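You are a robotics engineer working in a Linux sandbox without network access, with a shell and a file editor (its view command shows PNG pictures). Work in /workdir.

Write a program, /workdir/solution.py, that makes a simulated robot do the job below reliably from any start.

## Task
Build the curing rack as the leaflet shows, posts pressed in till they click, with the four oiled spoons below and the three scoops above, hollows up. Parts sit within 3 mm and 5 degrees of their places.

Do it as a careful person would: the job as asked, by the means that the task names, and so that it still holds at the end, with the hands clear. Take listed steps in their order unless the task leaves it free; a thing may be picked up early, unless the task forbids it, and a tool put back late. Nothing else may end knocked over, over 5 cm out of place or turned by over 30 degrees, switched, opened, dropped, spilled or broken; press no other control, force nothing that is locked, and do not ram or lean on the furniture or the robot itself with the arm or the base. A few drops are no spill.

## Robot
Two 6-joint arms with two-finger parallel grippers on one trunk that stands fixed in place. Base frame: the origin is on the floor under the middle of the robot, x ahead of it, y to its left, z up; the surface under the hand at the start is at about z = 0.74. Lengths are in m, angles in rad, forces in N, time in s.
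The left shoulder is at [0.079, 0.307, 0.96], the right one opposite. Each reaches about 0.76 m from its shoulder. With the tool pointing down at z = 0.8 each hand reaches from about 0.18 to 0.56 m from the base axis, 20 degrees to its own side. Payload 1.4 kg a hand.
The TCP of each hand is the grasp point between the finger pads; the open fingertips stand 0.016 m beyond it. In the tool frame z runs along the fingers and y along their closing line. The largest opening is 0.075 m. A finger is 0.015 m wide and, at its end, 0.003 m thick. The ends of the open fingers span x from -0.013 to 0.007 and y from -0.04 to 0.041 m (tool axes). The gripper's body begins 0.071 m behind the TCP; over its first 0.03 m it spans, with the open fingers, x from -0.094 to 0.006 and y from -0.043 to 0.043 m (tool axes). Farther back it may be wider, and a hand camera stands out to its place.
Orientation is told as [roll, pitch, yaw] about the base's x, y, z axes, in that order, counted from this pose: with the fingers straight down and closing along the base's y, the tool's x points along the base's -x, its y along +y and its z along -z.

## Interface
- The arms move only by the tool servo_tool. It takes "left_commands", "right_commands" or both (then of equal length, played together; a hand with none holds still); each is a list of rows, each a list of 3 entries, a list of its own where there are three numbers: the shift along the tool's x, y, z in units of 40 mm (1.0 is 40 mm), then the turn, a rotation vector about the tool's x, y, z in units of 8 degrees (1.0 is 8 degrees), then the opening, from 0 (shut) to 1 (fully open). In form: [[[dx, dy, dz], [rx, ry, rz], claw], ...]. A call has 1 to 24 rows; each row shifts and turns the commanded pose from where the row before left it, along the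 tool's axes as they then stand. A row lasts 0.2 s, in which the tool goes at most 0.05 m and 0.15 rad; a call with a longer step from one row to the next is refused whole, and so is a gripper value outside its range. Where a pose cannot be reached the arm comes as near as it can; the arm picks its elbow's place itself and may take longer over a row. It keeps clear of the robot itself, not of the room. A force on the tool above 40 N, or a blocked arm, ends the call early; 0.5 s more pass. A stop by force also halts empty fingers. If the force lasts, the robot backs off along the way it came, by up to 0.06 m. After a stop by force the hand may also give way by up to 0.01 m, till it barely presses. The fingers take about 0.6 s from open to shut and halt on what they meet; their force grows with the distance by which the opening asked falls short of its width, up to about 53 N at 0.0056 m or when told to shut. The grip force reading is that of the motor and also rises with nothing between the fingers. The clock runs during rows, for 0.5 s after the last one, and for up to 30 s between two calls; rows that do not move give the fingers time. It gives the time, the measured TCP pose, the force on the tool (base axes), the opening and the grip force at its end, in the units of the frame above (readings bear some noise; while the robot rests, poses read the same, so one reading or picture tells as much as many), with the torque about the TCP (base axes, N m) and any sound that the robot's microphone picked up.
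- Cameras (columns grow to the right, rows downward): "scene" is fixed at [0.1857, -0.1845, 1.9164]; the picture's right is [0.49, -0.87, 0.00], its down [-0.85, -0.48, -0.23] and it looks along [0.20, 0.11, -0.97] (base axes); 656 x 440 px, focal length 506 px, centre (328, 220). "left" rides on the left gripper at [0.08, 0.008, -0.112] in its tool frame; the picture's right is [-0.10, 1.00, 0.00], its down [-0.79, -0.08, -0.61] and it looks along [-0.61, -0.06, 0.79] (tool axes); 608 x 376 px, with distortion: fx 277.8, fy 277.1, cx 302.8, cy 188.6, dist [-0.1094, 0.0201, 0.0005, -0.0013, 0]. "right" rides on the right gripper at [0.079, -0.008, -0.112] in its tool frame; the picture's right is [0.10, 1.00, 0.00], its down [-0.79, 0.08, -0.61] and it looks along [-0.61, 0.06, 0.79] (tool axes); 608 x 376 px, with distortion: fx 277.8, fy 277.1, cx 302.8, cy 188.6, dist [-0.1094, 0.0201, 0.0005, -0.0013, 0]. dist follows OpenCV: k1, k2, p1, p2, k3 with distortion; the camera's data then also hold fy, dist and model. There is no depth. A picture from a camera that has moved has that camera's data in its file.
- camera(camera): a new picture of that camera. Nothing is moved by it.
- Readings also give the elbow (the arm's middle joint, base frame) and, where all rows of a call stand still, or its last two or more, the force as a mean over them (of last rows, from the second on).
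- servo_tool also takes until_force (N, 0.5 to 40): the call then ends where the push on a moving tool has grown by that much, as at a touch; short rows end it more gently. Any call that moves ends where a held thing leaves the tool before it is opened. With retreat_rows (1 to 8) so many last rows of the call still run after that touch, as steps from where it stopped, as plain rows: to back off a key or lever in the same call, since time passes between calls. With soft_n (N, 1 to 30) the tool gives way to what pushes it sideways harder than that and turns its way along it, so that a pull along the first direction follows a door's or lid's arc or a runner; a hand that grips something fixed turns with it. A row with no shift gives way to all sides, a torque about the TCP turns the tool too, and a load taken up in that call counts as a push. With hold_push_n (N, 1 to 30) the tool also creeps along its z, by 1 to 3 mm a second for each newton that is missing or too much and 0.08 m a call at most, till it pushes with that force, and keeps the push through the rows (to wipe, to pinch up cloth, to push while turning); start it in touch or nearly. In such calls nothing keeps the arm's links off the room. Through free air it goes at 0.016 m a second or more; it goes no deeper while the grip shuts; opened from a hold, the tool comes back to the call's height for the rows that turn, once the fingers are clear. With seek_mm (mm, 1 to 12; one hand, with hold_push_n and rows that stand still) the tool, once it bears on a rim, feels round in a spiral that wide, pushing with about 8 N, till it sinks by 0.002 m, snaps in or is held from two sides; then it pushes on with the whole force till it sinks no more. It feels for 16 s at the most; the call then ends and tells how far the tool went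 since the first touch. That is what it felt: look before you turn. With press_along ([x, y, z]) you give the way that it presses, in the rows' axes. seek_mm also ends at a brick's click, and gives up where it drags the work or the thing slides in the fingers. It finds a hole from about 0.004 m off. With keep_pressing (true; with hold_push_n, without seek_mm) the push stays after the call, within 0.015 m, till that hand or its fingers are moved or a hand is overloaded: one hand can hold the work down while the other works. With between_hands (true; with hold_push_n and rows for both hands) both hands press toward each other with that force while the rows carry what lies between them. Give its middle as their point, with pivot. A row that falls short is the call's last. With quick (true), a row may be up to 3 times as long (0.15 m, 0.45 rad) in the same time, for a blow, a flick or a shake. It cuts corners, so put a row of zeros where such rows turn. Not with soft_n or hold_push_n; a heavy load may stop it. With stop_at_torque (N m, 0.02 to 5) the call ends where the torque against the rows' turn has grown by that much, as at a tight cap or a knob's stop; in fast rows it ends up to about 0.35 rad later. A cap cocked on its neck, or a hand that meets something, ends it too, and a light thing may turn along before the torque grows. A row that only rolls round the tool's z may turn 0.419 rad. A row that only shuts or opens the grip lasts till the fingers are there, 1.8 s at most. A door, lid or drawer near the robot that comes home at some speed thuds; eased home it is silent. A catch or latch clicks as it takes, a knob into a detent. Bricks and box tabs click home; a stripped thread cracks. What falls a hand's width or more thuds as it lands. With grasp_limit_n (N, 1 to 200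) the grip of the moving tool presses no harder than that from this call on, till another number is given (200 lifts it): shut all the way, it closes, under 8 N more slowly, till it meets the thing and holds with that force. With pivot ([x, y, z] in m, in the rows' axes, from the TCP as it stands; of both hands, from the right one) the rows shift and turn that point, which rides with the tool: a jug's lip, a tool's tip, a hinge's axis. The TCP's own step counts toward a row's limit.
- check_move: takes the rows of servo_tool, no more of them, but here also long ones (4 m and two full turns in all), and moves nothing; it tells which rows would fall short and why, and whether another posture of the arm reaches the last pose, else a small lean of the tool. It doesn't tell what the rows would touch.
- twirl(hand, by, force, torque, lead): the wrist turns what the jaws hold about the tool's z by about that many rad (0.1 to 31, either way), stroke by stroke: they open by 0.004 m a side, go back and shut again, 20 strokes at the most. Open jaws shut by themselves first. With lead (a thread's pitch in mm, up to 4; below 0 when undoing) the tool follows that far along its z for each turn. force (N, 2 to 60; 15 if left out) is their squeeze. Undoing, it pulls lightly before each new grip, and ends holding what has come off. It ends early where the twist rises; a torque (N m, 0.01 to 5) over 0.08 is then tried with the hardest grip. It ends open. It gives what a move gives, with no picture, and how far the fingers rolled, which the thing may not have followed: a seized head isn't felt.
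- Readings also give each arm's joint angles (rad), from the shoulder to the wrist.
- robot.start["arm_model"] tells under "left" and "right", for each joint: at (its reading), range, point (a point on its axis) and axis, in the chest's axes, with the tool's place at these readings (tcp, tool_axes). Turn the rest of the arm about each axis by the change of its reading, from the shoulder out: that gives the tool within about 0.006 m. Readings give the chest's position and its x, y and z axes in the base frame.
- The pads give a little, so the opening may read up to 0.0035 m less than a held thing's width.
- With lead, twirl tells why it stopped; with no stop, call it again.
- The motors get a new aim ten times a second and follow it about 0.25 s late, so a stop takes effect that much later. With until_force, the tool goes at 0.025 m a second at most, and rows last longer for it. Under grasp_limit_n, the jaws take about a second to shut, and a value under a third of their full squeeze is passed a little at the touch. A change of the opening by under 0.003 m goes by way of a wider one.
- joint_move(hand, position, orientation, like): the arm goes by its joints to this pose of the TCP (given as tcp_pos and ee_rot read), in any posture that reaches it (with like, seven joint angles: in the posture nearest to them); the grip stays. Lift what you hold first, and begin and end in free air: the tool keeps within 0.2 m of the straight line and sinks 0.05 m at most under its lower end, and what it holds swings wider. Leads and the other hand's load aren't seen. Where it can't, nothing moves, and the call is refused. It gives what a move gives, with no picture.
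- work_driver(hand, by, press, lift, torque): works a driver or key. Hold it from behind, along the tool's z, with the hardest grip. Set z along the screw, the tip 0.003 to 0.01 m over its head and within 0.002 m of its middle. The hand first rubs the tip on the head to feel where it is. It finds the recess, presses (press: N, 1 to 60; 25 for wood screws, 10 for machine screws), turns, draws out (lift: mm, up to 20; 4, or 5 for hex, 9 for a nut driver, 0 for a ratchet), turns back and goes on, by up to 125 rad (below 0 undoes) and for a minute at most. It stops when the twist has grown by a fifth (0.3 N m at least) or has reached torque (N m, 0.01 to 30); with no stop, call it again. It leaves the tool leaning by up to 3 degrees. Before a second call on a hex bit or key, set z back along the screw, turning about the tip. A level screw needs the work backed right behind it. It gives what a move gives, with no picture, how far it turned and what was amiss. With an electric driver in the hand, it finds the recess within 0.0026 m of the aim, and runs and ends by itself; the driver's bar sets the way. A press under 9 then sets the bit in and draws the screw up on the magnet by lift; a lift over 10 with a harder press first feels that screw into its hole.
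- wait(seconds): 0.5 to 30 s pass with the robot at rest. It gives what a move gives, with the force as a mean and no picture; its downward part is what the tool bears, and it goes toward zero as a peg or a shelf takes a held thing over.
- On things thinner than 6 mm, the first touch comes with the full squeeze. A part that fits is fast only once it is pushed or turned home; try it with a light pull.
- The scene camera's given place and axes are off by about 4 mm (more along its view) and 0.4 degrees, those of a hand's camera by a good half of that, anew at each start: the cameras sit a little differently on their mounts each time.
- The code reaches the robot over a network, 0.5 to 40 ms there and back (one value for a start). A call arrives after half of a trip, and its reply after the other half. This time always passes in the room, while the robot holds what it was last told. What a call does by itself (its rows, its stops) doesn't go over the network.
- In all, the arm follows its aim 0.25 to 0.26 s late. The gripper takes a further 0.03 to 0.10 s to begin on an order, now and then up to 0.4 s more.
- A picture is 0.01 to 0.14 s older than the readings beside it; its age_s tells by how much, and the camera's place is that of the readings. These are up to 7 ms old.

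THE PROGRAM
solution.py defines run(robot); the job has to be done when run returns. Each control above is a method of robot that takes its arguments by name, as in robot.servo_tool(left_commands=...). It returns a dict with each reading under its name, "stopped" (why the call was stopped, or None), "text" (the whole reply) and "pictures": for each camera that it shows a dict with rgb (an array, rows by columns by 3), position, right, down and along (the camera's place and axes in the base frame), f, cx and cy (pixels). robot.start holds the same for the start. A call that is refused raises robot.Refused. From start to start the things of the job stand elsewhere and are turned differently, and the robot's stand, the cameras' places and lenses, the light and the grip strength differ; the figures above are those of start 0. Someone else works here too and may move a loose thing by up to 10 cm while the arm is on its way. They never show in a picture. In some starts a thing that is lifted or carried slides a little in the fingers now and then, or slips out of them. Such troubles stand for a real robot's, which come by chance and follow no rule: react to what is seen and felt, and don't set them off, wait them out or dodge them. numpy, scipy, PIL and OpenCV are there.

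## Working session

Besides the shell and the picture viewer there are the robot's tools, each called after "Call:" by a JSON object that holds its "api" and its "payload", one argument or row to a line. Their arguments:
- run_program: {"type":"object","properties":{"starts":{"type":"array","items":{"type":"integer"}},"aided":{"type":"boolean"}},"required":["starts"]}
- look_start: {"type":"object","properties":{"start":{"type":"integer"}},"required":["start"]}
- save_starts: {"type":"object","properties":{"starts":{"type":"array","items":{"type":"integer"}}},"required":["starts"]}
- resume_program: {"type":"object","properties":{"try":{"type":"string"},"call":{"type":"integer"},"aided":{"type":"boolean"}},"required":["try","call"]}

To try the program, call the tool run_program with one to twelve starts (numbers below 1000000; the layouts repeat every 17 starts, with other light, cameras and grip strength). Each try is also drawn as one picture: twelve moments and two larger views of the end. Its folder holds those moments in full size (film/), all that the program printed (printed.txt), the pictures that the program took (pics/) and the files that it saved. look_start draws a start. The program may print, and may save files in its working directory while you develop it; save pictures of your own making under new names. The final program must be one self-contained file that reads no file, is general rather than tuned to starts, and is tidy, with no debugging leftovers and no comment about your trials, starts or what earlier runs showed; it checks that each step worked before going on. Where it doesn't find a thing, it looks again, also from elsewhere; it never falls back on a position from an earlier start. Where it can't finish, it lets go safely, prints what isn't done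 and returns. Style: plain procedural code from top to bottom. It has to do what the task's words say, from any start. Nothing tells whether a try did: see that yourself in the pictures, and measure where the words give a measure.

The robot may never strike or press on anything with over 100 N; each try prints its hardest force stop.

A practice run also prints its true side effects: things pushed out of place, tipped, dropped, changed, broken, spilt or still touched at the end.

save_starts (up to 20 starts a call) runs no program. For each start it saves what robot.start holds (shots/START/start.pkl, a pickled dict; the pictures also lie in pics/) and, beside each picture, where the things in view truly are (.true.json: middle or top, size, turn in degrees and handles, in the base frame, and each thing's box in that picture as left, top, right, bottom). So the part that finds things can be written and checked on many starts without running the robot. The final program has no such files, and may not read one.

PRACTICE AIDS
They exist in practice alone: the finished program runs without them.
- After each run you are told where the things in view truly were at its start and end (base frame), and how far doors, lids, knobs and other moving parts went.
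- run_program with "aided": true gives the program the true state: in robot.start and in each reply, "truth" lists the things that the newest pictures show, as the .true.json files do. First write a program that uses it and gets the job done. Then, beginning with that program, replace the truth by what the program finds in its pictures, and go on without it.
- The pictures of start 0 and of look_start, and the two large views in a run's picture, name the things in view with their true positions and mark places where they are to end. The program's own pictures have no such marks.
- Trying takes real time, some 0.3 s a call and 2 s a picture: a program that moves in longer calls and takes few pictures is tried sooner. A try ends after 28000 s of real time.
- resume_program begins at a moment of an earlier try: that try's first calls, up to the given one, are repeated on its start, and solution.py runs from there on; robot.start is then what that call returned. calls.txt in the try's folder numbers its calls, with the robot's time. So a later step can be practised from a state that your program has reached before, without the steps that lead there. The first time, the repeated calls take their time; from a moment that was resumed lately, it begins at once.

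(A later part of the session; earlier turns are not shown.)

```bash
cd /workdir; cat src/60_move.py src/70_watch.py
```

```text
# ---------------------------------------------------------------- moving the arms

STIFFNESS = np.array([360, 360, 360, 10, 10, 10]) * 1000.0
SWEEP = np.array([500, 500, 400, 280, 200, 120])
STILL = [[0.0, 0.0, 0.0], [0.0, 0.0, 0.0]]
SAFE_GAP = 14.0
BEARING_FORCE = 13.0
PARK = {hand: aim(220, 430 * side, 280, 20 * side, 10) for hand, side in SIDE.items()}


def call(state, hand, rows, **options):
    """Sends rows to one arm and takes the readings. Tells whether they ran to their end."""
    tool = state["tools"][hand]
    for i in range(0, len(rows), 24):
        reply = state["robot"].servo_tool(**{hand + "_commands": rows[i:i + 24]}, **options)
        take_readings(state, reply)
        listen(state, reply)
        barred = "out of reach" in reply["text"]
        if reply["stopped"] or barred:
            tool.update(command=read_pose(reply, hand), aim=tool["angles"])
            tool["barred"] += [tool["pose"][:3, 3]] * barred
            return False
    return True


def drive(state, hand, postures, pace, free=True, **options):
    """Moves an arm through postures, at most pace mm a row. Tells whether nothing stopped it.

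    In free air the move is reckoned from where the arm stands, which makes up for its lag;
    in touch with something, from where it was last sent.
    """
    tool = state["tools"][hand]
    path = [tool["angles"] if free else tool["aim"]]
    for posture in postures:
        angles = readings_for(tool, posture)
        path += list(np.linspace(path[-1], angles, int(abs(angles - path[-1]).max() / 0.02) + 2)[1:])
    path = np.array(path)
    poses = joint_frames(tool["base"], path)[-1]
    turns = Rotation.from_matrix((inverse(poses[:-1]) @ poses[1:])[:, :3, :3]).magnitude()
    effort = np.maximum(length(np.diff(poses[:, :3, 3], axis=0)) / pace, turns / min(0.135, pace / 200))
    effort = np.r_[0, np.cumsum(effort + 1e-9)]
    speeds = np.ones(int(effort[-1]) + 3)
    speeds[[1, -2, 0, -1]] = 0.7, 0.7, 0.3, 0.3
    marks = np.r_[0, np.cumsum(speeds)] / speeds.sum() * effort[-1]
    poses = joint_frames(tool["base"], np.stack([np.interp(marks, effort, joint) for joint in path.T], -1))[-1]
    poses[:, :3, :3] = poses[:, :3, :3] @ (poses[0, :3, :3].T @ tool["command"][:3, :3])
    steps = [twist_of(step) for step in inverse(poses[:-1]) @ poses[1:]]
    rows = [[list(s[:3] / 40), list(s[3:] / (8 * DEG)), tool["claw"]] for s in steps]
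    tool.update(command=poses[-1], aim=path[-1])
    return call(state, hand, rows + [STILL + [tool["claw"]]], **options)


def set_claw(state, hand, opening, **options):
    tool = state["tools"][hand]
    tool["claw"] = float(np.clip(opening / 75, 0, 1))
    return call(state, hand, [STILL + [tool["claw"]]] * 2, **options)


def straight(tool, start, end):
    """The postures along a straight line between two tool poses, as far as it is within reach."""
    twist = twist_of(inverse(start) @ end)
    count = int(max(length(twist[:3]) / 7, length(twist[3:]) / 0.04)) + 1
    angles, slack = reach_for(tool, np.array([start @ motion(twist * k / count) for k in range(count + 1)]))
    within = np.logical_and.accumulate(slack >= min(slack[0] - 0.002, 0.02))
    return angles[within]


def working_point(tool):
    """The point in the tool's axes whose place matters most: the foot of its load, if it has one."""
    return tool["held"]["pose"][:3, 3] if tool["held"] else np.zeros(3)


def slide(state, hand, pose, pace=15.0, free=True, **options):
    """Moves the tool along a straight line. Tells whether nothing stopped it."""
    tool = state["tools"][hand]
    start = joint_frames(true_base(tool), true_angles(tool) + (not free) * (tool["aim"] - tool["angles"]))[-1]
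    postures = straight(tool, start, pose)
    return drive(state, hand, postures[min(1, len(postures) - 1):], pace, free, **options)


def nudge(state, hand, offset, spin=(0, 0, 0), pace=5.0):
    """Shifts the working point from where it stands, and turns the tool about it."""
    tool = state["tools"][hand]
    point = tool["pose"] @ shift(*working_point(tool))
    change = shift(*point[:3, 3]) @ motion(np.r_[offset, spin]) @ shift(*-point[:3, 3])
    return slide(state, hand, change @ tool["pose"], pace)


def borne(state, hand):
    """Whether something pushes the tool up harder than the friction of the joints would."""
    return state["reply"][hand + "_wrist_force"][2] > BEARING_FORCE


def lower(state, hand, pose):
    """Goes down to a tool pose in short steps that keep the working point on its line, till something bears it."""
    tool = state["tools"][hand]
    for _ in range(int(miss(tool, pose)[2] / 4) + 3):
        x, y, z = miss(tool, pose)
        if z < 0.8 or not nudge(state, hand, [-x / 2, -y / 2, -min(z, 4)], -0.5 * askew(tool, pose)):
            break
        if borne(state, hand) or askew(tool, pose, 2)[:2].any():
            break


def miss(tool, pose):
    """How far the working point is from where it would be at a tool pose."""
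    return ((tool["pose"] - pose) @ np.r_[working_point(tool), 1])[:3]


def askew(tool, pose, leeway=1.0):
    """How far the tool is turned from a pose, about those of the table's axes where it is too far."""
    turned = twist_of(tool["pose"] @ inverse(pose))[3:]
    long_load = tool["held"] is not None and tool["held"]["kind"] in COMBS
    return turned * (abs(turned) > leeway * DEG * np.array([1.3, 1.3, 0.45 if long_load else 1.3]))


def aligned(tool, pose, within, leeway=1.0):
    return length(miss(tool, pose) * [1, 1, 0.5]) < within * leeway and not askew(tool, pose, leeway).any()


def settle(state, hand, pose, within):
    """Corrects the tool's place in small moves till it is aligned with a pose.

    The joints stick and then jump, so a move makes up for only a share of the miss.
    The share grows along an axis in which the arm doesn't yield.
    """
    tool = state["tools"][hand]
    if length(miss(tool, pose)) > 6 or askew(tool, pose, 2).any():
        slide(state, hand, pose, 5)
    axes, shares, last = turn(2, tool["angles"][0])[:3, :3], np.full(3, 0.5), np.zeros(3)
    for _ in range(10):
        off = miss(tool, pose) @ axes
        shares = np.select([off * last > 0.6 * last ** 2, off * last < 0], [np.minimum(1.5 * shares, 1.3), 0.4], shares)
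        last = off
        if borne(state, hand):
            nudge(state, hand, [0, 0, 3])
            break
        if aligned(tool, pose, within) or not nudge(state, hand, -axes @ (shares * off), -0.8 * askew(tool, pose)):
            break


def swing(start, end):
    return np.linspace(start, end, int(abs(end - start) @ SWEEP / 22) + 2)


def margins(state, tool, postures):
    """The least room that the arm and its load have in each posture."""
    opening = tool["opening"] if tool["held"] else 75 * tool["claw"]
    return np.minimum(*clearance(state, tool, postures, opening, load=tool["held"]))


def ways_out(state, tool, pose):
    """Paths from a tool pose to open space: straight up, then lifting the shoulder."""
    column = straight(tool, pose, shift(z=180) @ pose)
    rooms = margins(state, tool, column)
    fine = np.logical_and.accumulate(rooms >= min(rooms[0] - 3, 6))
    ways = []
    for top in sorted({min(i, fine.sum() - 1) for i in (0, 4, 9, 16, 26)}):
        for lift in (0, 0.15, 0.35, 0.6):
            arc = swing(column[top], column[top] - [0, lift, 0, 0, 0, 0])[1:]
            gaps = margins(state, tool, arc)
            if gaps[-1] >= SAFE_GAP and gaps.min() >= min(rooms[top] - 0.5, SAFE_GAP):
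                ways.append(np.vstack([column[:top + 1], arc]))
    return ways


def plan_route(state, tool, pose):
    """Postures that take the arm and its load to a tool pose with room to spare, or None."""
    def span(*postures):
        return length(np.diff(np.vstack(postures), axis=0) * SWEEP).sum()

    def clear(start, end):
        return margins(state, tool, swing(start, end)).min() >= SAFE_GAP

    outs, ins = ways_out(state, tool, tool["pose"]), [way[::-1] for way in ways_out(state, tool, pose)]
    pairs = sorted(((out, back) for out in outs for back in ins), key=lambda pair: span(*pair))
    for out, back in pairs[:12] + pairs[12::max(1, len(pairs) // 40)]:
        if clear(out[-1], back[0]):
            return np.vstack([out, back])
    for _ in range(150 * bool(pairs)):
        out, back = pairs[state["random"].integers(len(pairs))]
        via = (out[-1] + back[0]) / 2 + state["random"].normal(0, 0.35, 6) - [0, 0.3, 0, 0, 0, 0]
        if reach_for(tool, joint_frames(true_base(tool), via)[-1])[1] > 0.1 and clear(out[-1], via) and clear(via, back[0]):
            return np.vstack([out, via, back])
    return None


def back_off(state, hand):
    """Takes an arm that is hemmed in a little way to where it has more room."""
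    tool = state["tools"][hand]
    offsets = np.array(grid((-20, 0, 20), (-20, 0, 20), (0, 20)))
    poses = shift(*offsets[..., None] * [0.25, 0.5, 0.75, 1]) @ tool["pose"]
    angles, slack = reach_for(tool, poses)
    rooms = margins(state, tool, angles)
    slide(state, hand, poses[(rooms.min(1) + rooms[:, -1] - 100 * (slack[:, -1] < 0.03)).argmax(), -1], 8)


def park(state, hand):
    """Takes an arm out of the other one's way, unless it is already. Tells whether it is."""
    return any(length(state["tools"][hand]["pose"][:3, 3] - PARK[hand][:3, 3]) < 40 or travel(state, hand, PARK[hand])
               for _ in range(3))


def travel(state, hand, pose, opening=None):
    """Takes an arm to a tool pose, after parking the other one. Tells whether it got there."""
    tool = state["tools"][hand]
    if pose is not PARK[hand] and not park(state, OTHER[hand]):
        return False
    for _ in range(3):
        if not ways_out(state, tool, tool["pose"]):
            back_off(state, hand)
    if opening is not None:
        tool["claw"] = min(opening / 75, 1)
    route = plan_route(state, tool, pose)
    if route is None:
        return False
    tight = np.flatnonzero(margins(state, tool, route) >= SAFE_GAP)[-1]
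    if drive(state, hand, route[1:tight + 1], 28.0 if tool["held"] else 40.0) and drive(state, hand, route[tight:], 15.0):
        return length(tool["pose"][:3, 3] - pose[:3, 3]) < 12
    back_off(state, hand)
    if holds(state, hand):
        look(state, hand, [tool["held"]])
    return False


def photograph(state, hand):
    reply = state["robot"].camera(camera=hand)
    listen(state, reply)
    return new_view(state, hand, reply["pictures"][hand])


# ---------------------------------------------------------------- keeping track

DRIFT_SIGMA = np.array([0.1, 0.1, 0.05, 0.03 * DEG, 0.03 * DEG, 0.05 * DEG])
NUDGE_SIGMA = np.array([5, 5, 0.05, 0.02 * DEG, 0.02 * DEG, 4 * DEG])
TUMBLE_SIGMA = np.array([4, 4, 3, 6 * DEG, 6 * DEG, 5 * DEG])
GRIP_SIGMA = np.array([0.7, 0.3, 0.8, 0.7 * DEG, 1 * DEG, 1 * DEG])
SLIP_SIGMA = np.array([5, 0.3, 5, 1.5 * DEG, 9 * DEG, 1.5 * DEG])
LEAN_SIGMA = np.array([0.1, 0.1, 0.1, 2.5 * DEG, 2.5 * DEG, 0])
SURVEY = {
    "left": [(440, 40, 190, 60, -20), (440, 40, 230, -30, 15), (480, 160, 230, -120, -20),
             (400, 460, 230, -30, 0), (240, 460, 230, -30, -20), (360, 460, 280, 30, 15),
             (440, 400, 280, 60, 15), (400, 340, 280, 120, -20)],
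    "right": [(360, 40, 230, -60, -20), (480, -260, 190, 90, -20), (400, -260, 280, 120, -20),
              (280, -380, 280, 30, 15), (280, -320, 230, 0, -10), (480, -320, 280, 0, 15),
              (400, -380, 280, -60, 15), (400, -380, 280, -120, -20)]}
OUTLOOKS = aim(*grid(np.arange(200, 561, 45), np.arange(-560, 561, 70), (130, 190, 250),
                     np.arange(-120, 121, 30), (-20, 0, 20)))


def allow_for_a_move(state, thing, size=1.0):
    """Loosens a thing in the ways in which it can have moved."""
    if in_hand(thing):
        loosen(state, thing, size * SLIP_SIGMA, thing["parent"]["pose"])
    elif thing["kind"] == "post" and thing["parent"]:
        loosen(state, thing, size * LEAN_SIGMA)
    else:
        flat = thing["parent"] is None and thing["kind"] not in CARVED and thing["pose"][2, 2] > 0.999
        loosen(state, thing, size * (NUDGE_SIGMA if flat else TUMBLE_SIGMA), shift(*middle_of(thing)))


def forget(state, thing):
    state["lost"].append(middle_of(thing) * [1, 1, 0])
    remove_thing(state, thing)


def holds(state, hand):
    """Whether the hand still has its load; if not, the load counts as lost."""
    tool = state["tools"][hand]
    if tool["held"] and tool["opening"] < 4:
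        forget(state, tool["held"])
        tool["held"] = None
    return tool["held"] is not None


def measure_moved(state, thing, view):
    """Fits a thing as having moved; a load that fits badly is also tried as swung round.

    Gives the best fit and the pose that it begins from.
    """
    start, tries = thing["pose"], []
    for angle in (0, -12, 12, -25, 25, -40, 40):
        thing["pose"] = turn(1, angle * DEG) @ start
        tries.append((measure(state, thing, view, size_sigma=0.012 * in_hand(thing)), thing["pose"]))
        if not in_hand(thing) or support_of(tries[-1][0]) > (0.7 if angle else 0.55):
            break
    thing["pose"] = start
    return max(tries, key=lambda entry: support_of(entry[0]) * evidence_of(entry[0]))


def support_of(fit):
    return fit["support"] if fit else 0


def evidence_of(fit):
    """The length of outline, in pixels, that a picture bears out."""
    return fit["support"] * fit["shown"] if fit else 0


def reconsider(state, thing, view):
    """Decides whether a thing has stayed, has moved a little or is gone. Gives how well it fits.

    The notches of a comb look all alike from close by, so one that has moved is looked for anew.
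    """
    carved_load = in_hand(thing) and thing["kind"] in CARVED
    stayed, covariance = measure(state, thing, view, size_sigma=0.04 * carved_load), state["covariance"].copy()
    allow_for_a_move(state, thing)
    moved, start = measure_moved(state, thing, view)
    if support_of(moved) > max(0.55, support_of(stayed) + 0.13) and evidence_of(moved) > max(40, evidence_of(stayed)):
        thing["pose"] = start
        accept(state, moved)
        ground(state, thing)
        thing["seen"] = True
        if thing["kind"] in COMBS and thing["parent"] is None and length(moved["twist"][:3]) > 5:
            forget(state, thing)
            return 0
    else:
        state["covariance"] = covariance
        if support_of(stayed) > 0.45:
            accept(state, stayed)
            thing["seen"] |= evidence_of(stayed) > 40
    support = max(support_of(stayed), support_of(moved))
    if thing is state["board"]:
        return support if stayed and stayed["shown"] > 200 else None
    like, unlike = presence(state, thing, view)
    if unlike > max(15, like) and support < 0.55 and not in_hand(thing) and not thing["fast"]:
        forget(state, thing)
    return support


def look(state, hand, focus=()):
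    """Takes a picture and brings the estimate in line with it.

    A thing that fits badly, or is in focus, is also tried as having moved.
    """
    tool, board, view = state["tools"][hand], state["board"], photograph(state, hand)
    camera = world_pose(tool["camera"])
    shown = []
    for thing, pose in stage(state, view):
        if thing["slot"] is not None and thing["kind"] != "leaflet":
            points = apply(inverse(camera) @ pose, SHAPES[thing["kind"]]["points"])
            size = (in_picture(view, project(view, points), 3) / length(points) * (length(points) < 520)).sum()
            if size > 0.05:
                shown.append((-size, len(shown), thing))
    for finger in tool["fingers"] * (tool["opening"] > 55):
        fit = measure(state, finger, view)
        if support_of(fit) > 0.45:
            accept(state, fit)
    doubtful, rack_stands = [], False
    for _, _, thing in sorted(shown):
        loosen(state, thing, DRIFT_SIGMA * (0.3 if thing["fast"] or in_hand(thing) else 1))
        fit = None if is_among(thing, focus) or in_hand(thing) else measure(state, thing, view)
        if support_of(fit) > 0.6 and fit["surprise"] < 20:
            accept(state, fit)
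            rack_stands |= is_among(board, (thing, thing["parent"])) and fit["shown"] > 100
        elif is_among(thing, focus) or in_hand(thing):
            doubtful.append(thing)
        elif fit and fit["shown"] > 60 and (thing["kind"] == "post" or not thing["fast"]):
            doubtful.append(thing)
    board["adrift"] &= not rack_stands
    for thing in sorted(doubtful, key=lambda t: t["parent"] is not None):
        if is_among(thing, state["things"]) and not (thing["parent"] is board and board["adrift"]):
            support = reconsider(state, thing, view)
            if thing is board and support is not None:
                board["adrift"] = support < 0.4 and not rack_stands
    return view


def belied(state, thing, view):
    """Whether a close view shows plainly that a spoon or scoop doesn't lie as it is thought to."""
    fit = measure(state, thing, view) if thing["kind"] in CARVED else None
    return fit is not None and fit["shown"] > 150 and fit["support"] < 0.27


def look_at(state, point, count, distance=260.0, focus=()):
    """Pictures of a point from several sides, by whichever hand sees it best."""
    options = []
    for hand, tool in state["tools"].items():
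        eyes = OUTLOOKS @ tool["mount"]
        x, y, z = apply(inverse(eyes), point[None])[:, 0].T
        x, y, sight = x / np.maximum(z, 1), y / np.maximum(z, 1), point - eyes[:, :3, 3]
        costs = (x / 0.5) ** 2 + ((y + 0.25) / 0.2) ** 2 + ((length(sight) - distance) / 70) ** 2
        costs += 8 * (1 + unit(sight)[:, 2]) + 2 * (length(tool["pose"][:3, 3] - PARK[hand][:3, 3]) < 40)
        costs += 0.5 * strain(tool, OUTLOOKS, 0)[1] + length(OUTLOOKS[:, :3, 3] - tool["pose"][:3, 3]) / 300
        costs += state["random"].uniform(0, 1, len(costs))
        best = np.argsort(costs)[:200]
        best = best[costs[best] < np.inf]
        best = best[margins(state, tool, reach_for(tool, OUTLOOKS[best])[0]) >= SAFE_GAP] if len(best) else best
        options += [[costs[i], hand, OUTLOOKS[i], unit(sight[i])] for i in best]
    views = []
    for _ in range(min(count + 3, len(options))):
        _, hand, pose, sight = min(options, key=lambda option: option[0])
        for option in options:
            option[0] += 8 * np.exp(-(length(option[3] - sight) / 0.4) ** 2) + 2 * (option[1] != hand)
        if travel(state, hand, pose, None if state["tools"][hand]["held"] else 75):
            views.append(look(state, hand, focus))
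        if len(views) == count:
            break
    return views


def survey(state):
    """Pictures of the whole table, taken from high above it."""
    views = []
    for hand, places in SURVEY.items():
        tool = state["tools"][hand]
        for pose in [aim(*place) for place in places]:
            if "field" in state:
                if travel(state, hand, pose, None if tool["held"] else 75):
                    views.append(look(state, hand))
            else:
                drive(state, hand, [reach_for(tool, pose)[0]], 45)
                views.append(photograph(state, hand))
        if "field" not in state:
            drive(state, hand, [reach_for(tool, PARK[hand])[0]], 45)
    return views


def identify(state, views):
    """Finds a board that was moved, and the missing things, in some views."""
    if state["board"]["adrift"] and find_board(state, views, 2):
        state["board"]["adrift"] = False
    if missing(state) and views:
        find_parts(state, views, True)
    take_readings(state, state["reply"])


def look_for(state, kind):
    """Looks for lost things where they were last, and all over the table if one of a kind stays missing."""
    views = []
    spots = state["lost"] + [middle_of(state["board"])] * int(state["board"]["adrift"])
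    for i, spot in enumerate(spots):
        if all(length(spot - earlier) > 80 for earlier in spots[:i]):
            views += look_at(state, spot, 3, 330)
    state["lost"] = []
    identify(state, views)
    if (state["board"]["adrift"] or kind in missing(state)) and state["surveys"] < 4:
        state["surveys"] += 1
        identify(state, views + survey(state))
```

```bash
cd /workdir; cat src/80_handle.py src/90_run.py
```

```text
# ---------------------------------------------------------------- handling parts

HOVER = 4.0
COMB_SWING_SIGMA = np.array([0.5, 0, 1, 0, 4 * DEG, 0])
MOST_LEAN = 2.2
END_ON_BIAS = 0.6  # a scoop lies so much farther along than the hand's camera makes it seem


def way_up(pose):
    """The steepest way in which open fingers at a tool pose draw off what lies between them."""
    return unit([0, 0, 1] - pose[2, 1] * pose[:3, 1] - abs(pose[2, 1]) * pose[:3, 2])


def rise(state, hand, least):
    """Goes up out of a contact by at least so much, and on till the hand and its load are clear."""
    tool = state["tools"][hand]
    if not tool["held"] and abs(tool["pose"][2, 1]) > 0.15:
        slide(state, hand, shift(*25 * way_up(tool["pose"])) @ tool["pose"], 8, False)
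    start = tool["pose"]
    column = straight(tool, start, shift(z=130) @ start)
    heights = joint_frames(true_base(tool), column)[-1][:, 2, 3] - start[2, 3]
    clear = (heights >= least) & (margins(state, tool, column) > 9)
    height = heights[clear.argmax()] if clear.any() else min(heights[-1], least + 60)
    slide(state, hand, shift(z=3) @ start, 8, False)
    slide(state, hand, shift(z=height) @ start, 12, False)


def grasp(state, choice):
    """Shuts a hand on a thing. Gives the poses that it may have in the tool; none if it was missed."""
    hand, thing = choice["hand"], choice["thing"]
    tool, kind, planned = state["tools"][hand], thing["kind"], world_pose(thing) @ choice["grip"]

    def over(height):
        return shift(*height * way_up(planned)) @ world_pose(thing) @ choice["grip"]

    def still_there():
        view = look(state, hand, [thing])
        if is_among(thing, state["things"]) and not thing["fast"] and belied(state, thing, view):
            forget(state, thing)
        change = twist_of(inverse(planned) @ over(0))
        return is_among(thing, state["things"]) and length(change / np.repeat([6, 12 * DEG], 3)) < 1

    top = apply(world_pose(thing), SHAPES[kind]["corners"])[:, 2].max()
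    height = min(top + 30 - planned[2, 3], 60)
    if not travel(state, hand, over(height), choice["opening"]):
        state["missed"].append(planned)
        return []
    if not still_there():
        return []
    slide(state, hand, over(height - 5))
    if slide(state, hand, over(0), until_force=24) and still_there() and length(miss(tool, over(0))) < 8:
        settle(state, hand, over(0), 1.5)
        set_claw(state, hand, 0)
        if choice["widths"][0] < tool["opening"] < choice["widths"][1]:
            found = inverse(tool["pose"]) @ world_pose(thing)
            poses = [squared(found, choice, share) for share in np.linspace(1, 0, 1 + int(choice["skew"] / 12))]
            set_pose(state, thing, tool["pose"] @ poses[0], tool, GRIP_SIGMA, tool["pose"])
            if kind in CARVED:
                loosen(state, thing, np.array([0.5, 0.5, 1.5, 6 * DEG, 2 * DEG, 2 * DEG]))
            if choice["skew"]:
                loosen(state, thing, 2.5 * GRIP_SIGMA, tool["pose"])
            tool["held"] = thing
            return poses + [pose @ shift(z=POST_LENGTH) @ turn(0, np.pi) for pose in poses if thing["tumbled"]]
        set_claw(state, hand, choice["opening"])
        allow_for_a_move(state, thing)
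    state["missed"].append(planned)
    rise(state, hand, height)
    return []


def leave(state, hand, pose):
    """Goes down towards a tool pose till the load meets something and lets go of it. It then counts as lost."""
    tool = state["tools"][hand]
    slide(state, hand, pose, 8, until_force=18)
    set_claw(state, hand, tool["opening"] + 12)
    forget(state, tool["held"])
    tool["held"] = None
    rise(state, hand, 60)


def pick(state, choice):
    """Picks a thing up and looks how it sits in the hand. Tells whether the hand holds it in a known way."""
    hand, thing = choice["hand"], choice["thing"]
    poses, place = grasp(state, choice), state["tools"][hand]["pose"]
    if poses:
        thing["fast"] = False
        rise(state, hand, 30)
    if not holds(state, hand):
        return False
    if len(poses) > 1:
        view, fits = photograph(state, hand), []
        for pose in poses:
            thing["pose"] = pose
            fits.append(measure(state, thing, view, size_sigma=0.012))
        thing["pose"] = poses[np.argmax([support_of(fit) ** 2 * evidence_of(fit) for fit in fits])]
    if belied(state, thing, look(state, hand, [thing])):
        state["missed"].append(place)
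        leave(state, hand, place)
    return holds(state, hand)


def let_go(state, hand, goal):
    """Opens the hand on a thing that is down at a goal, rises and looks how it sits."""
    tool = state["tools"][hand]
    thing, pose = tool["held"], goal_pose(goal)
    sigma = np.array([1.2, 1.2, 1.2, 2 * DEG, 2 * DEG, 2 * DEG])
    if not goal["threaded"]:
        pose = shift(*(world_pose(thing) - pose)[:2, 3]) @ pose
        sigma[[2, 4]] = 0.4, 0.5 * DEG
    elif thing["kind"] == "post":
        pose = shift(z=POST_TRAVEL * (not thing["fast"])) @ pose
        sigma *= [0.25, 0.25, 0.35, 0.6, 0.6, 0] if thing["fast"] else 1
    elif thing["fast"]:
        sigma *= [0.7, 0.7, 0.35, 0.25, 0.25, 0.25]
    else:
        pose = world_pose(thing)
    set_claw(state, hand, tool["opening"] + 10)
    tool["held"] = None
    set_pose(state, thing, pose, goal["parent"], sigma)
    if goal["parent"]:
        loosen(state, state["board"], NUDGE_SIGMA / 4)
    for post in posts_through(state, goal):
        allow_for_a_move(state, post, 0.3)
    rise(state, hand, 35)
    if goal.get("leant") or thing["doubtful"] and not goal["parent"]:
        forget(state, thing)
    look(state, hand, [thing, state["board"]])


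def lean(post):
    """How far the top of a post on the board stands off the vertical through its hole, in the board's axes."""
    spots = np.array(POST_SPOTS)
    return (post["pose"] @ [0, 0, POST_LENGTH, 1])[:2] - spots[length(spots - post["pose"][:2, 3]).argmin()]


def posts_through(state, goal):
    """The posts onto which a part is threaded at a goal."""
    if not goal["threaded"] or goal["kind"] == "post":
        return []
    holes = apply(goal["pose"], np.array(SHAPES[goal["kind"]]["holes"])[:, :3])
    return [post for post in things_of(state, "post")
            if post["parent"] is goal["parent"] and length(holes[:, :2] - post["pose"][:2, 3]).min() < 10]


def over_posts(state, goal):
    """A goal moved sideways till the part's holes are over the tops of its posts, which may lean."""
    posts = posts_through(state, goal)
    if not posts:
        return goal
    leans, middle = np.array([lean(post) for post in posts]), goal["pose"][:3, 3]
    arms = np.array([post["pose"][0, 3] - middle[0] for post in posts])
    yaw = arms @ leans[:, 1] / (arms @ arms) if len(posts) > 1 else 0
    return dict(goal, pose=shift(*leans.mean(0)) @ shift(*middle) @ turn(2, yaw) @ shift(*-middle) @ goal["pose"])


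def leaning(posts):
    """Those of the posts that lean too far for a part to be threaded on."""
    return [post for post in posts if length(lean(post)) > MOST_LEAN * (1 + 0.25 * post["failures"])]


def carry_pose(tool, goal, height):
    """The tool pose that has the load so high over a goal."""
    return shift(z=height) @ goal_pose(goal) @ inverse(tool["held"]["pose"])


def height_over(thing, goal):
    """How high a thing is over a goal; for a comb, at its higher end."""
    ends = np.array([[-122, 0, 0], [122, 0, 0]]) * (thing["kind"] in COMBS)
    return apply(world_pose(thing) - goal_pose(goal), ends)[:, 2].max()


def line_up(state, hand, goal, height):
    """Looks and corrects till the load hangs at a height over a goal. Tells whether it does."""
    tool = state["tools"][hand]
    within = {"spacer": 1.2, "spoon": 0.9}.get(goal["kind"], 0.7) if goal["parent"] else 3.0
    for attempt in range(5):
        if not holds(state, hand):
            return False
        look(state, hand, [tool["held"], state["board"]])
        pose = carry_pose(tool, over_posts(state, goal), height)
        if state["board"]["adrift"] or reach_for(tool, pose)[1] < 0.02 or length(miss(tool, pose)[:2]) > 25:
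            return False
        if aligned(tool, pose, within, 1.1 + 0.3 * attempt):
            return True
        settle(state, hand, pose, within)
    return False


def feel(state, hand, goal):
    """How high the load is over a goal while it may be bearing on something, which bends the arm."""
    tool = state["tools"][hand]
    unsettle(state, tool, size=4)
    if tool["held"]["kind"] in COMBS:
        loosen(state, tool["held"], COMB_SWING_SIGMA, tool["pose"])
    look(state, hand, [tool["held"], state["board"]])
    unsettle(state, tool)
    return height_over(tool["held"], goal)


def engage(state, hand, goal):
    """Gets a post into its hole, or a comb or spacer onto the posts. Tells whether it is in."""
    tool = state["tools"][hand]
    thing, entry = tool["held"], goal["entry"]
    stages = {"post": [(8, 2.5)], "spacer": [(11, 5)]}.get(goal["kind"], [(10, 4.5), (22, 12)])
    for attempt in range(5 if thing["kind"] == "post" else 2):
        aimed = dict(goal, pose=shift(*state["random"].normal(0, 1.2 * (attempt > 1), 2)) @ goal["pose"])
        allow_for_a_move(state, thing, 0.15)
        if not line_up(state, hand, aimed, entry + HOVER):
            return False
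        aimed, snaps = over_posts(state, aimed), state["snaps"]
        for depth, enough in stages:
            lower(state, hand, carry_pose(tool, aimed, entry - depth))
            if not holds(state, hand):
                return False
            if state["snaps"] == snaps and not is_in(state, hand, aimed, enough):
                break
        else:
            return True
        if thing["kind"] == "post":
            allow_for_a_move(state, thing, 0.3)
            touch(state, thing, world_pose(thing)[:3, 3], BOARD_TOP)
            look(state, hand)
        slide(state, hand, carry_pose(tool, aimed, max(height_over(thing, goal), entry)), 5, False)
        slide(state, hand, carry_pose(tool, aimed, entry + 12), 8, False)
        for post in posts_through(state, goal):
            allow_for_a_move(state, post, 0.5)
    return False


def is_in(state, hand, goal, depth):
    """Whether the load has gone so deep into its hole or onto its posts, and not down beside them."""
    tool = state["tools"][hand]
    height = feel(state, hand, goal)
    return -4 < height < goal["entry"] - depth and length(miss(tool, carry_pose(tool, goal, 0))[:2]) < 4.5


def press(state, hand, goal):
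    """Pushes the post in the hand home with growing force, keeping it upright, till it clicks."""
    tool, snaps = state["tools"][hand], state["snaps"]
    for forces in ((7, 11, 15, 19, 23), (14, 21, 27, 33)):
        pose = carry_pose(tool, goal, POST_TRAVEL - 1)
        angles = reach_for(tool, pose)[0]
        give = levers(joint_frames(true_base(tool), angles), goal_pose(goal)[:3, 3])[:, 2] / STIFFNESS
        for force in forces:
            pushed = drive(state, hand, [angles - force * give], 10, False)
            if not pushed or state["snaps"] > snaps or length(miss(tool, pose)[:2]) > 4.5:
                break
        if not holds(state, hand):
            break
        drive(state, hand, [reach_for(tool, carry_pose(tool, goal, 0))[0]], 10, False)
        if state["snaps"] > snaps or not is_in(state, hand, goal, 2.5):
            break


def stand_upright(state, hand, goal):
    """Turns the post in the hand about its foot, which is fast in its hole, till it stands upright."""
    post = state["tools"][hand]["held"]
    allow_for_a_move(state, post, 0.2)
    look(state, hand, [post, state["board"]])
    pinch = [0, 0, inverse(post["pose"])[2, 3], 1]
    for _ in range(4):
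        off = ((world_pose(post) - goal_pose(goal)) @ pinch)[:3]
        if length(off[:2]) < 0.6 or not nudge(state, hand, [0, 0, 0], 0.8 * np.cross(off, [0, 0, 1]) / pinch[2]):
            break


def straighten(state, post):
    """Grips a post that leans in its hole, stands it upright and looks at it from two sides."""
    goal = min(job_steps(state["board"])[0], key=lambda goal: misplacement(post, goal)[0])
    _, choice = easiest_pick(state, post)
    post["failures"] += 1
    if choice and grasp(state, choice):
        stand_upright(state, choice["hand"], goal)
        if holds(state, choice["hand"]):
            let_go(state, choice["hand"], goal)
    look_at(state, middle_of(post), 2, 200, [post])


def plug(state, hand, goal):
    """Sets the post in the hand into a hole and, if the goal says so, presses it home. Tells whether it is in."""
    tool, snaps = state["tools"][hand], state["snaps"]
    if not engage(state, hand, goal):
        return False
    slide(state, hand, carry_pose(tool, goal, POST_TRAVEL), 8, False)
    if holds(state, hand) and goal["press"] and state["snaps"] == snaps:
        press(state, hand, goal)
    if not holds(state, hand):
        return False
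    if state["snaps"] == snaps:
        return is_in(state, hand, goal, 2.5)
    tool["held"]["fast"] = True
    stand_upright(state, hand, goal)
    return holds(state, hand)


def thread(state, hand, goal):
    """Slides the comb or spacer in the hand down the posts. Tells whether it is on them."""
    tool = state["tools"][hand]
    if not engage(state, hand, goal):
        return False
    for _ in range(3):
        slide(state, hand, carry_pose(tool, goal, 0), 8, False, until_force=24)
        if not holds(state, hand):
            return False
        height = feel(state, hand, goal)
        if height < 8:
            tool["held"]["fast"] = True
            break
        slide(state, hand, carry_pose(tool, goal, height), 5, False)
    return holds(state, hand)


def lay(state, hand, goal):
    """Lowers the thing in the hand onto the table, the board or its notches. Tells whether it is down."""
    tool = state["tools"][hand]
    bedded = goal["parent"] and goal["kind"] in CARVED
    if bedded and goal["kind"] == "scoop":
        goal = dict(goal, pose=goal["pose"] @ shift(-END_ON_BIAS))
    if not line_up(state, hand, goal, goal["entry"] + HOVER):
        return False
    for _ in range(3):
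        if bedded:
            lower(state, hand, carry_pose(tool, goal, 3.5))
            if not line_up(state, hand, goal, 3.5):
                return False
        lower(state, hand, carry_pose(tool, goal, 0))
        if not bedded or not holds(state, hand) or length(miss(tool, carry_pose(tool, goal, 0))[:2]) < 1.2:
            break
    return holds(state, hand) and feel(state, hand, goal) < 9


def put(state, hand, goal):
    """Sets the thing in the hand down at a goal and lets go. Tells whether it did."""
    tool = state["tools"][hand]
    thing = tool["held"]
    if not travel(state, hand, carry_pose(tool, goal, goal["entry"] + 14)) or not holds(state, hand):
        return False
    if not (lay if not goal["threaded"] else plug if thing["kind"] == "post" else thread)(state, hand, goal):
        if tool["held"] and height_over(thing, goal) < goal["entry"] + 2:
            rise(state, hand, 20)
        return False
    let_go(state, hand, goal)
    return True


def deliver(state, hand, goal):
    """Takes the thing in the hand to its goal, or to a stopover if this grip won't do."""
    tool = state["tools"][hand]
    thing, reluctance = tool["held"], 0
    for _ in range(6):
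        if state["board"]["adrift"]:
            look_for(state, None)
        if not holds(state, hand):
            return
        grip, place = inverse(thing["pose"])[None], goal
        costs = put_costs(state, hand, thing, goal, grip, 4)[0]
        if costs.min() + reluctance > REGRIP_COST + 8:
            cost, _, _, spot = plan_stopover(state, thing, goal, [(hand, grip, np.zeros(1))])
            if cost + REGRIP_COST < costs.min() + reluctance:
                place, costs = spot, put_costs(state, hand, thing, spot, grip, 4)[0]
        if costs.min() == np.inf:
            break
        costs += state["random"].uniform(0, min(reluctance, 4), len(costs))
        if put(state, hand, dict(place, pose=place["pose"] @ GRIPS[thing["kind"]]["spins"][costs.argmin()])):
            return
        posts = posts_through(state, place)
        thing["doubtful"] = thing["kind"] in COMBS
        for post in posts:
            look_at(state, middle_of(post), 2, 200, [post])
        reluctance += 40 if leaning(posts) else 12
    set_aside(state, hand)


def set_aside(state, hand):
    """Puts the load down on any free spot of the table."""
    tool = state["tools"][hand]
    for _ in range(3):
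        if not holds(state, hand):
            return
        thing = tool["held"]
        cost, spot = plan_set_down(state, hand, thing, inverse(thing["pose"]), tool["opening"])
        if cost < np.inf:
            put(state, hand, spot)
    if holds(state, hand):
        leave(state, hand, shift(z=-lowest_point(thing["kind"], world_pose(thing))[2]) @ tool["pose"])


# ---------------------------------------------------------------- the job

BEDDED_SIGMA = np.array([2.5, 0.8, 0.2, 1.5 * DEG, 0.3 * DEG, 1 * DEG])


def misplacement(thing, goal):
    """How far a thing is from sitting at a goal: the distance of its middle, and the angle in degrees."""
    shape, offsets = SHAPES[goal["kind"]], inverse(goal_pose(goal) @ GRIPS[goal["kind"]]["spins"]) @ world_pose(thing)
    angles = Rotation.from_matrix(offsets[:, :3, :3]).magnitude()
    offset, middle = offsets[angles.argmin()], (shape["low"] + shape["high"]) / 2
    angle = np.arccos(min(offset[2, 2], 1)) if goal["kind"] in ("post", "spacer") else angles.min()
    return length(apply(offset, middle[None])[0] - middle), angle / DEG


def is_done(state, goal):
    """Whether a part sits at a goal. Parts on the posts cannot be off by a little, so they get more leeway."""
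    thing = occupant(state, goal, 15)
    if thing is None or goal["kind"] == "post":
        return bool(thing and thing["fast"])
    distance, angle = misplacement(thing, goal)
    limits = np.array([4.5, 9] if goal["threaded"] else [1.9, 3.6]) * (1 + 0.12 * min(thing["failures"], 4))
    return distance < limits[0] and angle < limits[1]


def inspect(state, parts):
    """Looks at parts on the rack from afar. A spoon or scoop that doesn't show where it should is lost."""
    carved = [part for part in parts if part["kind"] in CARVED]
    for part in carved:
        part.update(fast=False, seen=False)
        loosen(state, part, BEDDED_SIGMA)
    middle = np.mean([middle_of(part) for part in parts], 0)
    look_at(state, middle, 2 if carved or parts[0]["kind"] == "post" else 1, focus=parts)
    for part in carved:
        if is_among(part, state["things"]) and not part["seen"]:
            look_at(state, middle_of(part), 2, 220, [part])
        if is_among(part, state["things"]) and not part["seen"]:
            forget(state, part)


def do_step(state, goals):
    """Puts the parts of one step of the leaflet in place and checks them. Tells whether they all sit well."""
    kind = goals[0]["kind"]
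    for _ in range(3 * len(goals) + 8):
        if state["lost"] or state["board"]["adrift"] or kind in missing(state):
            look_for(state, kind)
        parts = [part for part in (occupant(state, goal, 15) for goal in goals) if part]
        done = sum(is_done(state, goal) for goal in goals)
        if done == len(goals) or kind in CARVED and done < len(parts):
            inspect(state, parts)
        waiting = [goal for goal in goals if not is_done(state, goal)]
        if not waiting:
            for goal in goals:
                occupant(state, goal, 15)["fast"] = True
            return True
        if not all(is_among(part, state["things"]) for part in parts):
            continue
        waiting.sort(key=lambda goal: kind == "post" or occupant(state, goal, 15) is None)
        for post in leaning(posts_through(state, waiting[0])):
            straighten(state, post)
        settled = [occupant(state, goal, 15) for goal in goals if is_done(state, goal)]
        things = [thing for thing in things_of(state, kind) if not is_among(thing, settled)]
        if occupant(state, waiting[0], 15):
            things = [occupant(state, waiting[0], 15)]
            things[0]["failures"] += 1
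        choice = plan_fetch(state, things, waiting) if things else None
        if choice is None:
            for thing in things[:2]:
                look_at(state, middle_of(thing), 2, 200, [thing])
        elif pick(state, choice):
            deliver(state, choice["hand"], waiting[0])
        else:
            choice["thing"]["failures"] += 1
    return False


def urgent_pick(state, thing, step):
    """How to pick up a thing that the rack will stand over or before by a step of the leaflet; else None."""
    cost, choice = easiest_pick(state, thing)
    later, points = with_rack(state, step), apply(world_pose(thing), LOAD_BALLS[thing["kind"]][:, :3])
    covered = room(later, points, 0.0, state["things"])[0] < min(10, room(state, points, 0.0, state["things"])[0])
    return choice if covered or easiest_pick(later, thing)[0] > cost + 6 else None


def clear_the_way(state):
    """Moves the parts that will be hard to get at once the rack stands."""
    for step, goals in list(enumerate(job_steps(state["board"])))[1:]:
        kind = goals[0]["kind"]
        for _ in range(5):
            if state["lost"] or kind in missing(state):
                look_for(state, kind)
            choice = next(filter(None, (urgent_pick(state, thing, step) for thing in things_of(state, kind))), None)
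            if choice is None:
                break
            if pick(state, choice):
                set_aside(state, choice["hand"])


def run(robot):
    state = new_state(robot)
    for hand, tool in state["tools"].items():
        drive(state, hand, [reach_for(tool, PARK[hand])[0]], 45)
    views = survey(state)
    if not take_stock(state, views):
        views = survey(state)
        if not take_stock(state, views):
            print("Nothing is done: the board was not found.")
            return
    if missing(state):
        find_parts(state, views, True)
    map_obstacles(state, views)
    take_readings(state, state["reply"])
    clear_the_way(state)
    posts, bowl_comb, handle_comb, spoons, spacers, *upper_tier = job_steps(state["board"])
    steps = [posts, bowl_comb, handle_comb, spoons, spacers, spoons] + upper_tier  # spoons: checked before they are covered
    while steps and do_step(state, steps[0]):
        steps.pop(0)
    for hand in SIDE:
        park(state, hand)
    undone = dict.fromkeys(goals[0]["kind"] for goals in steps)
    print("These steps are not done: " + ", ".join(undone) + "." if undone else "The rack is built.")
```

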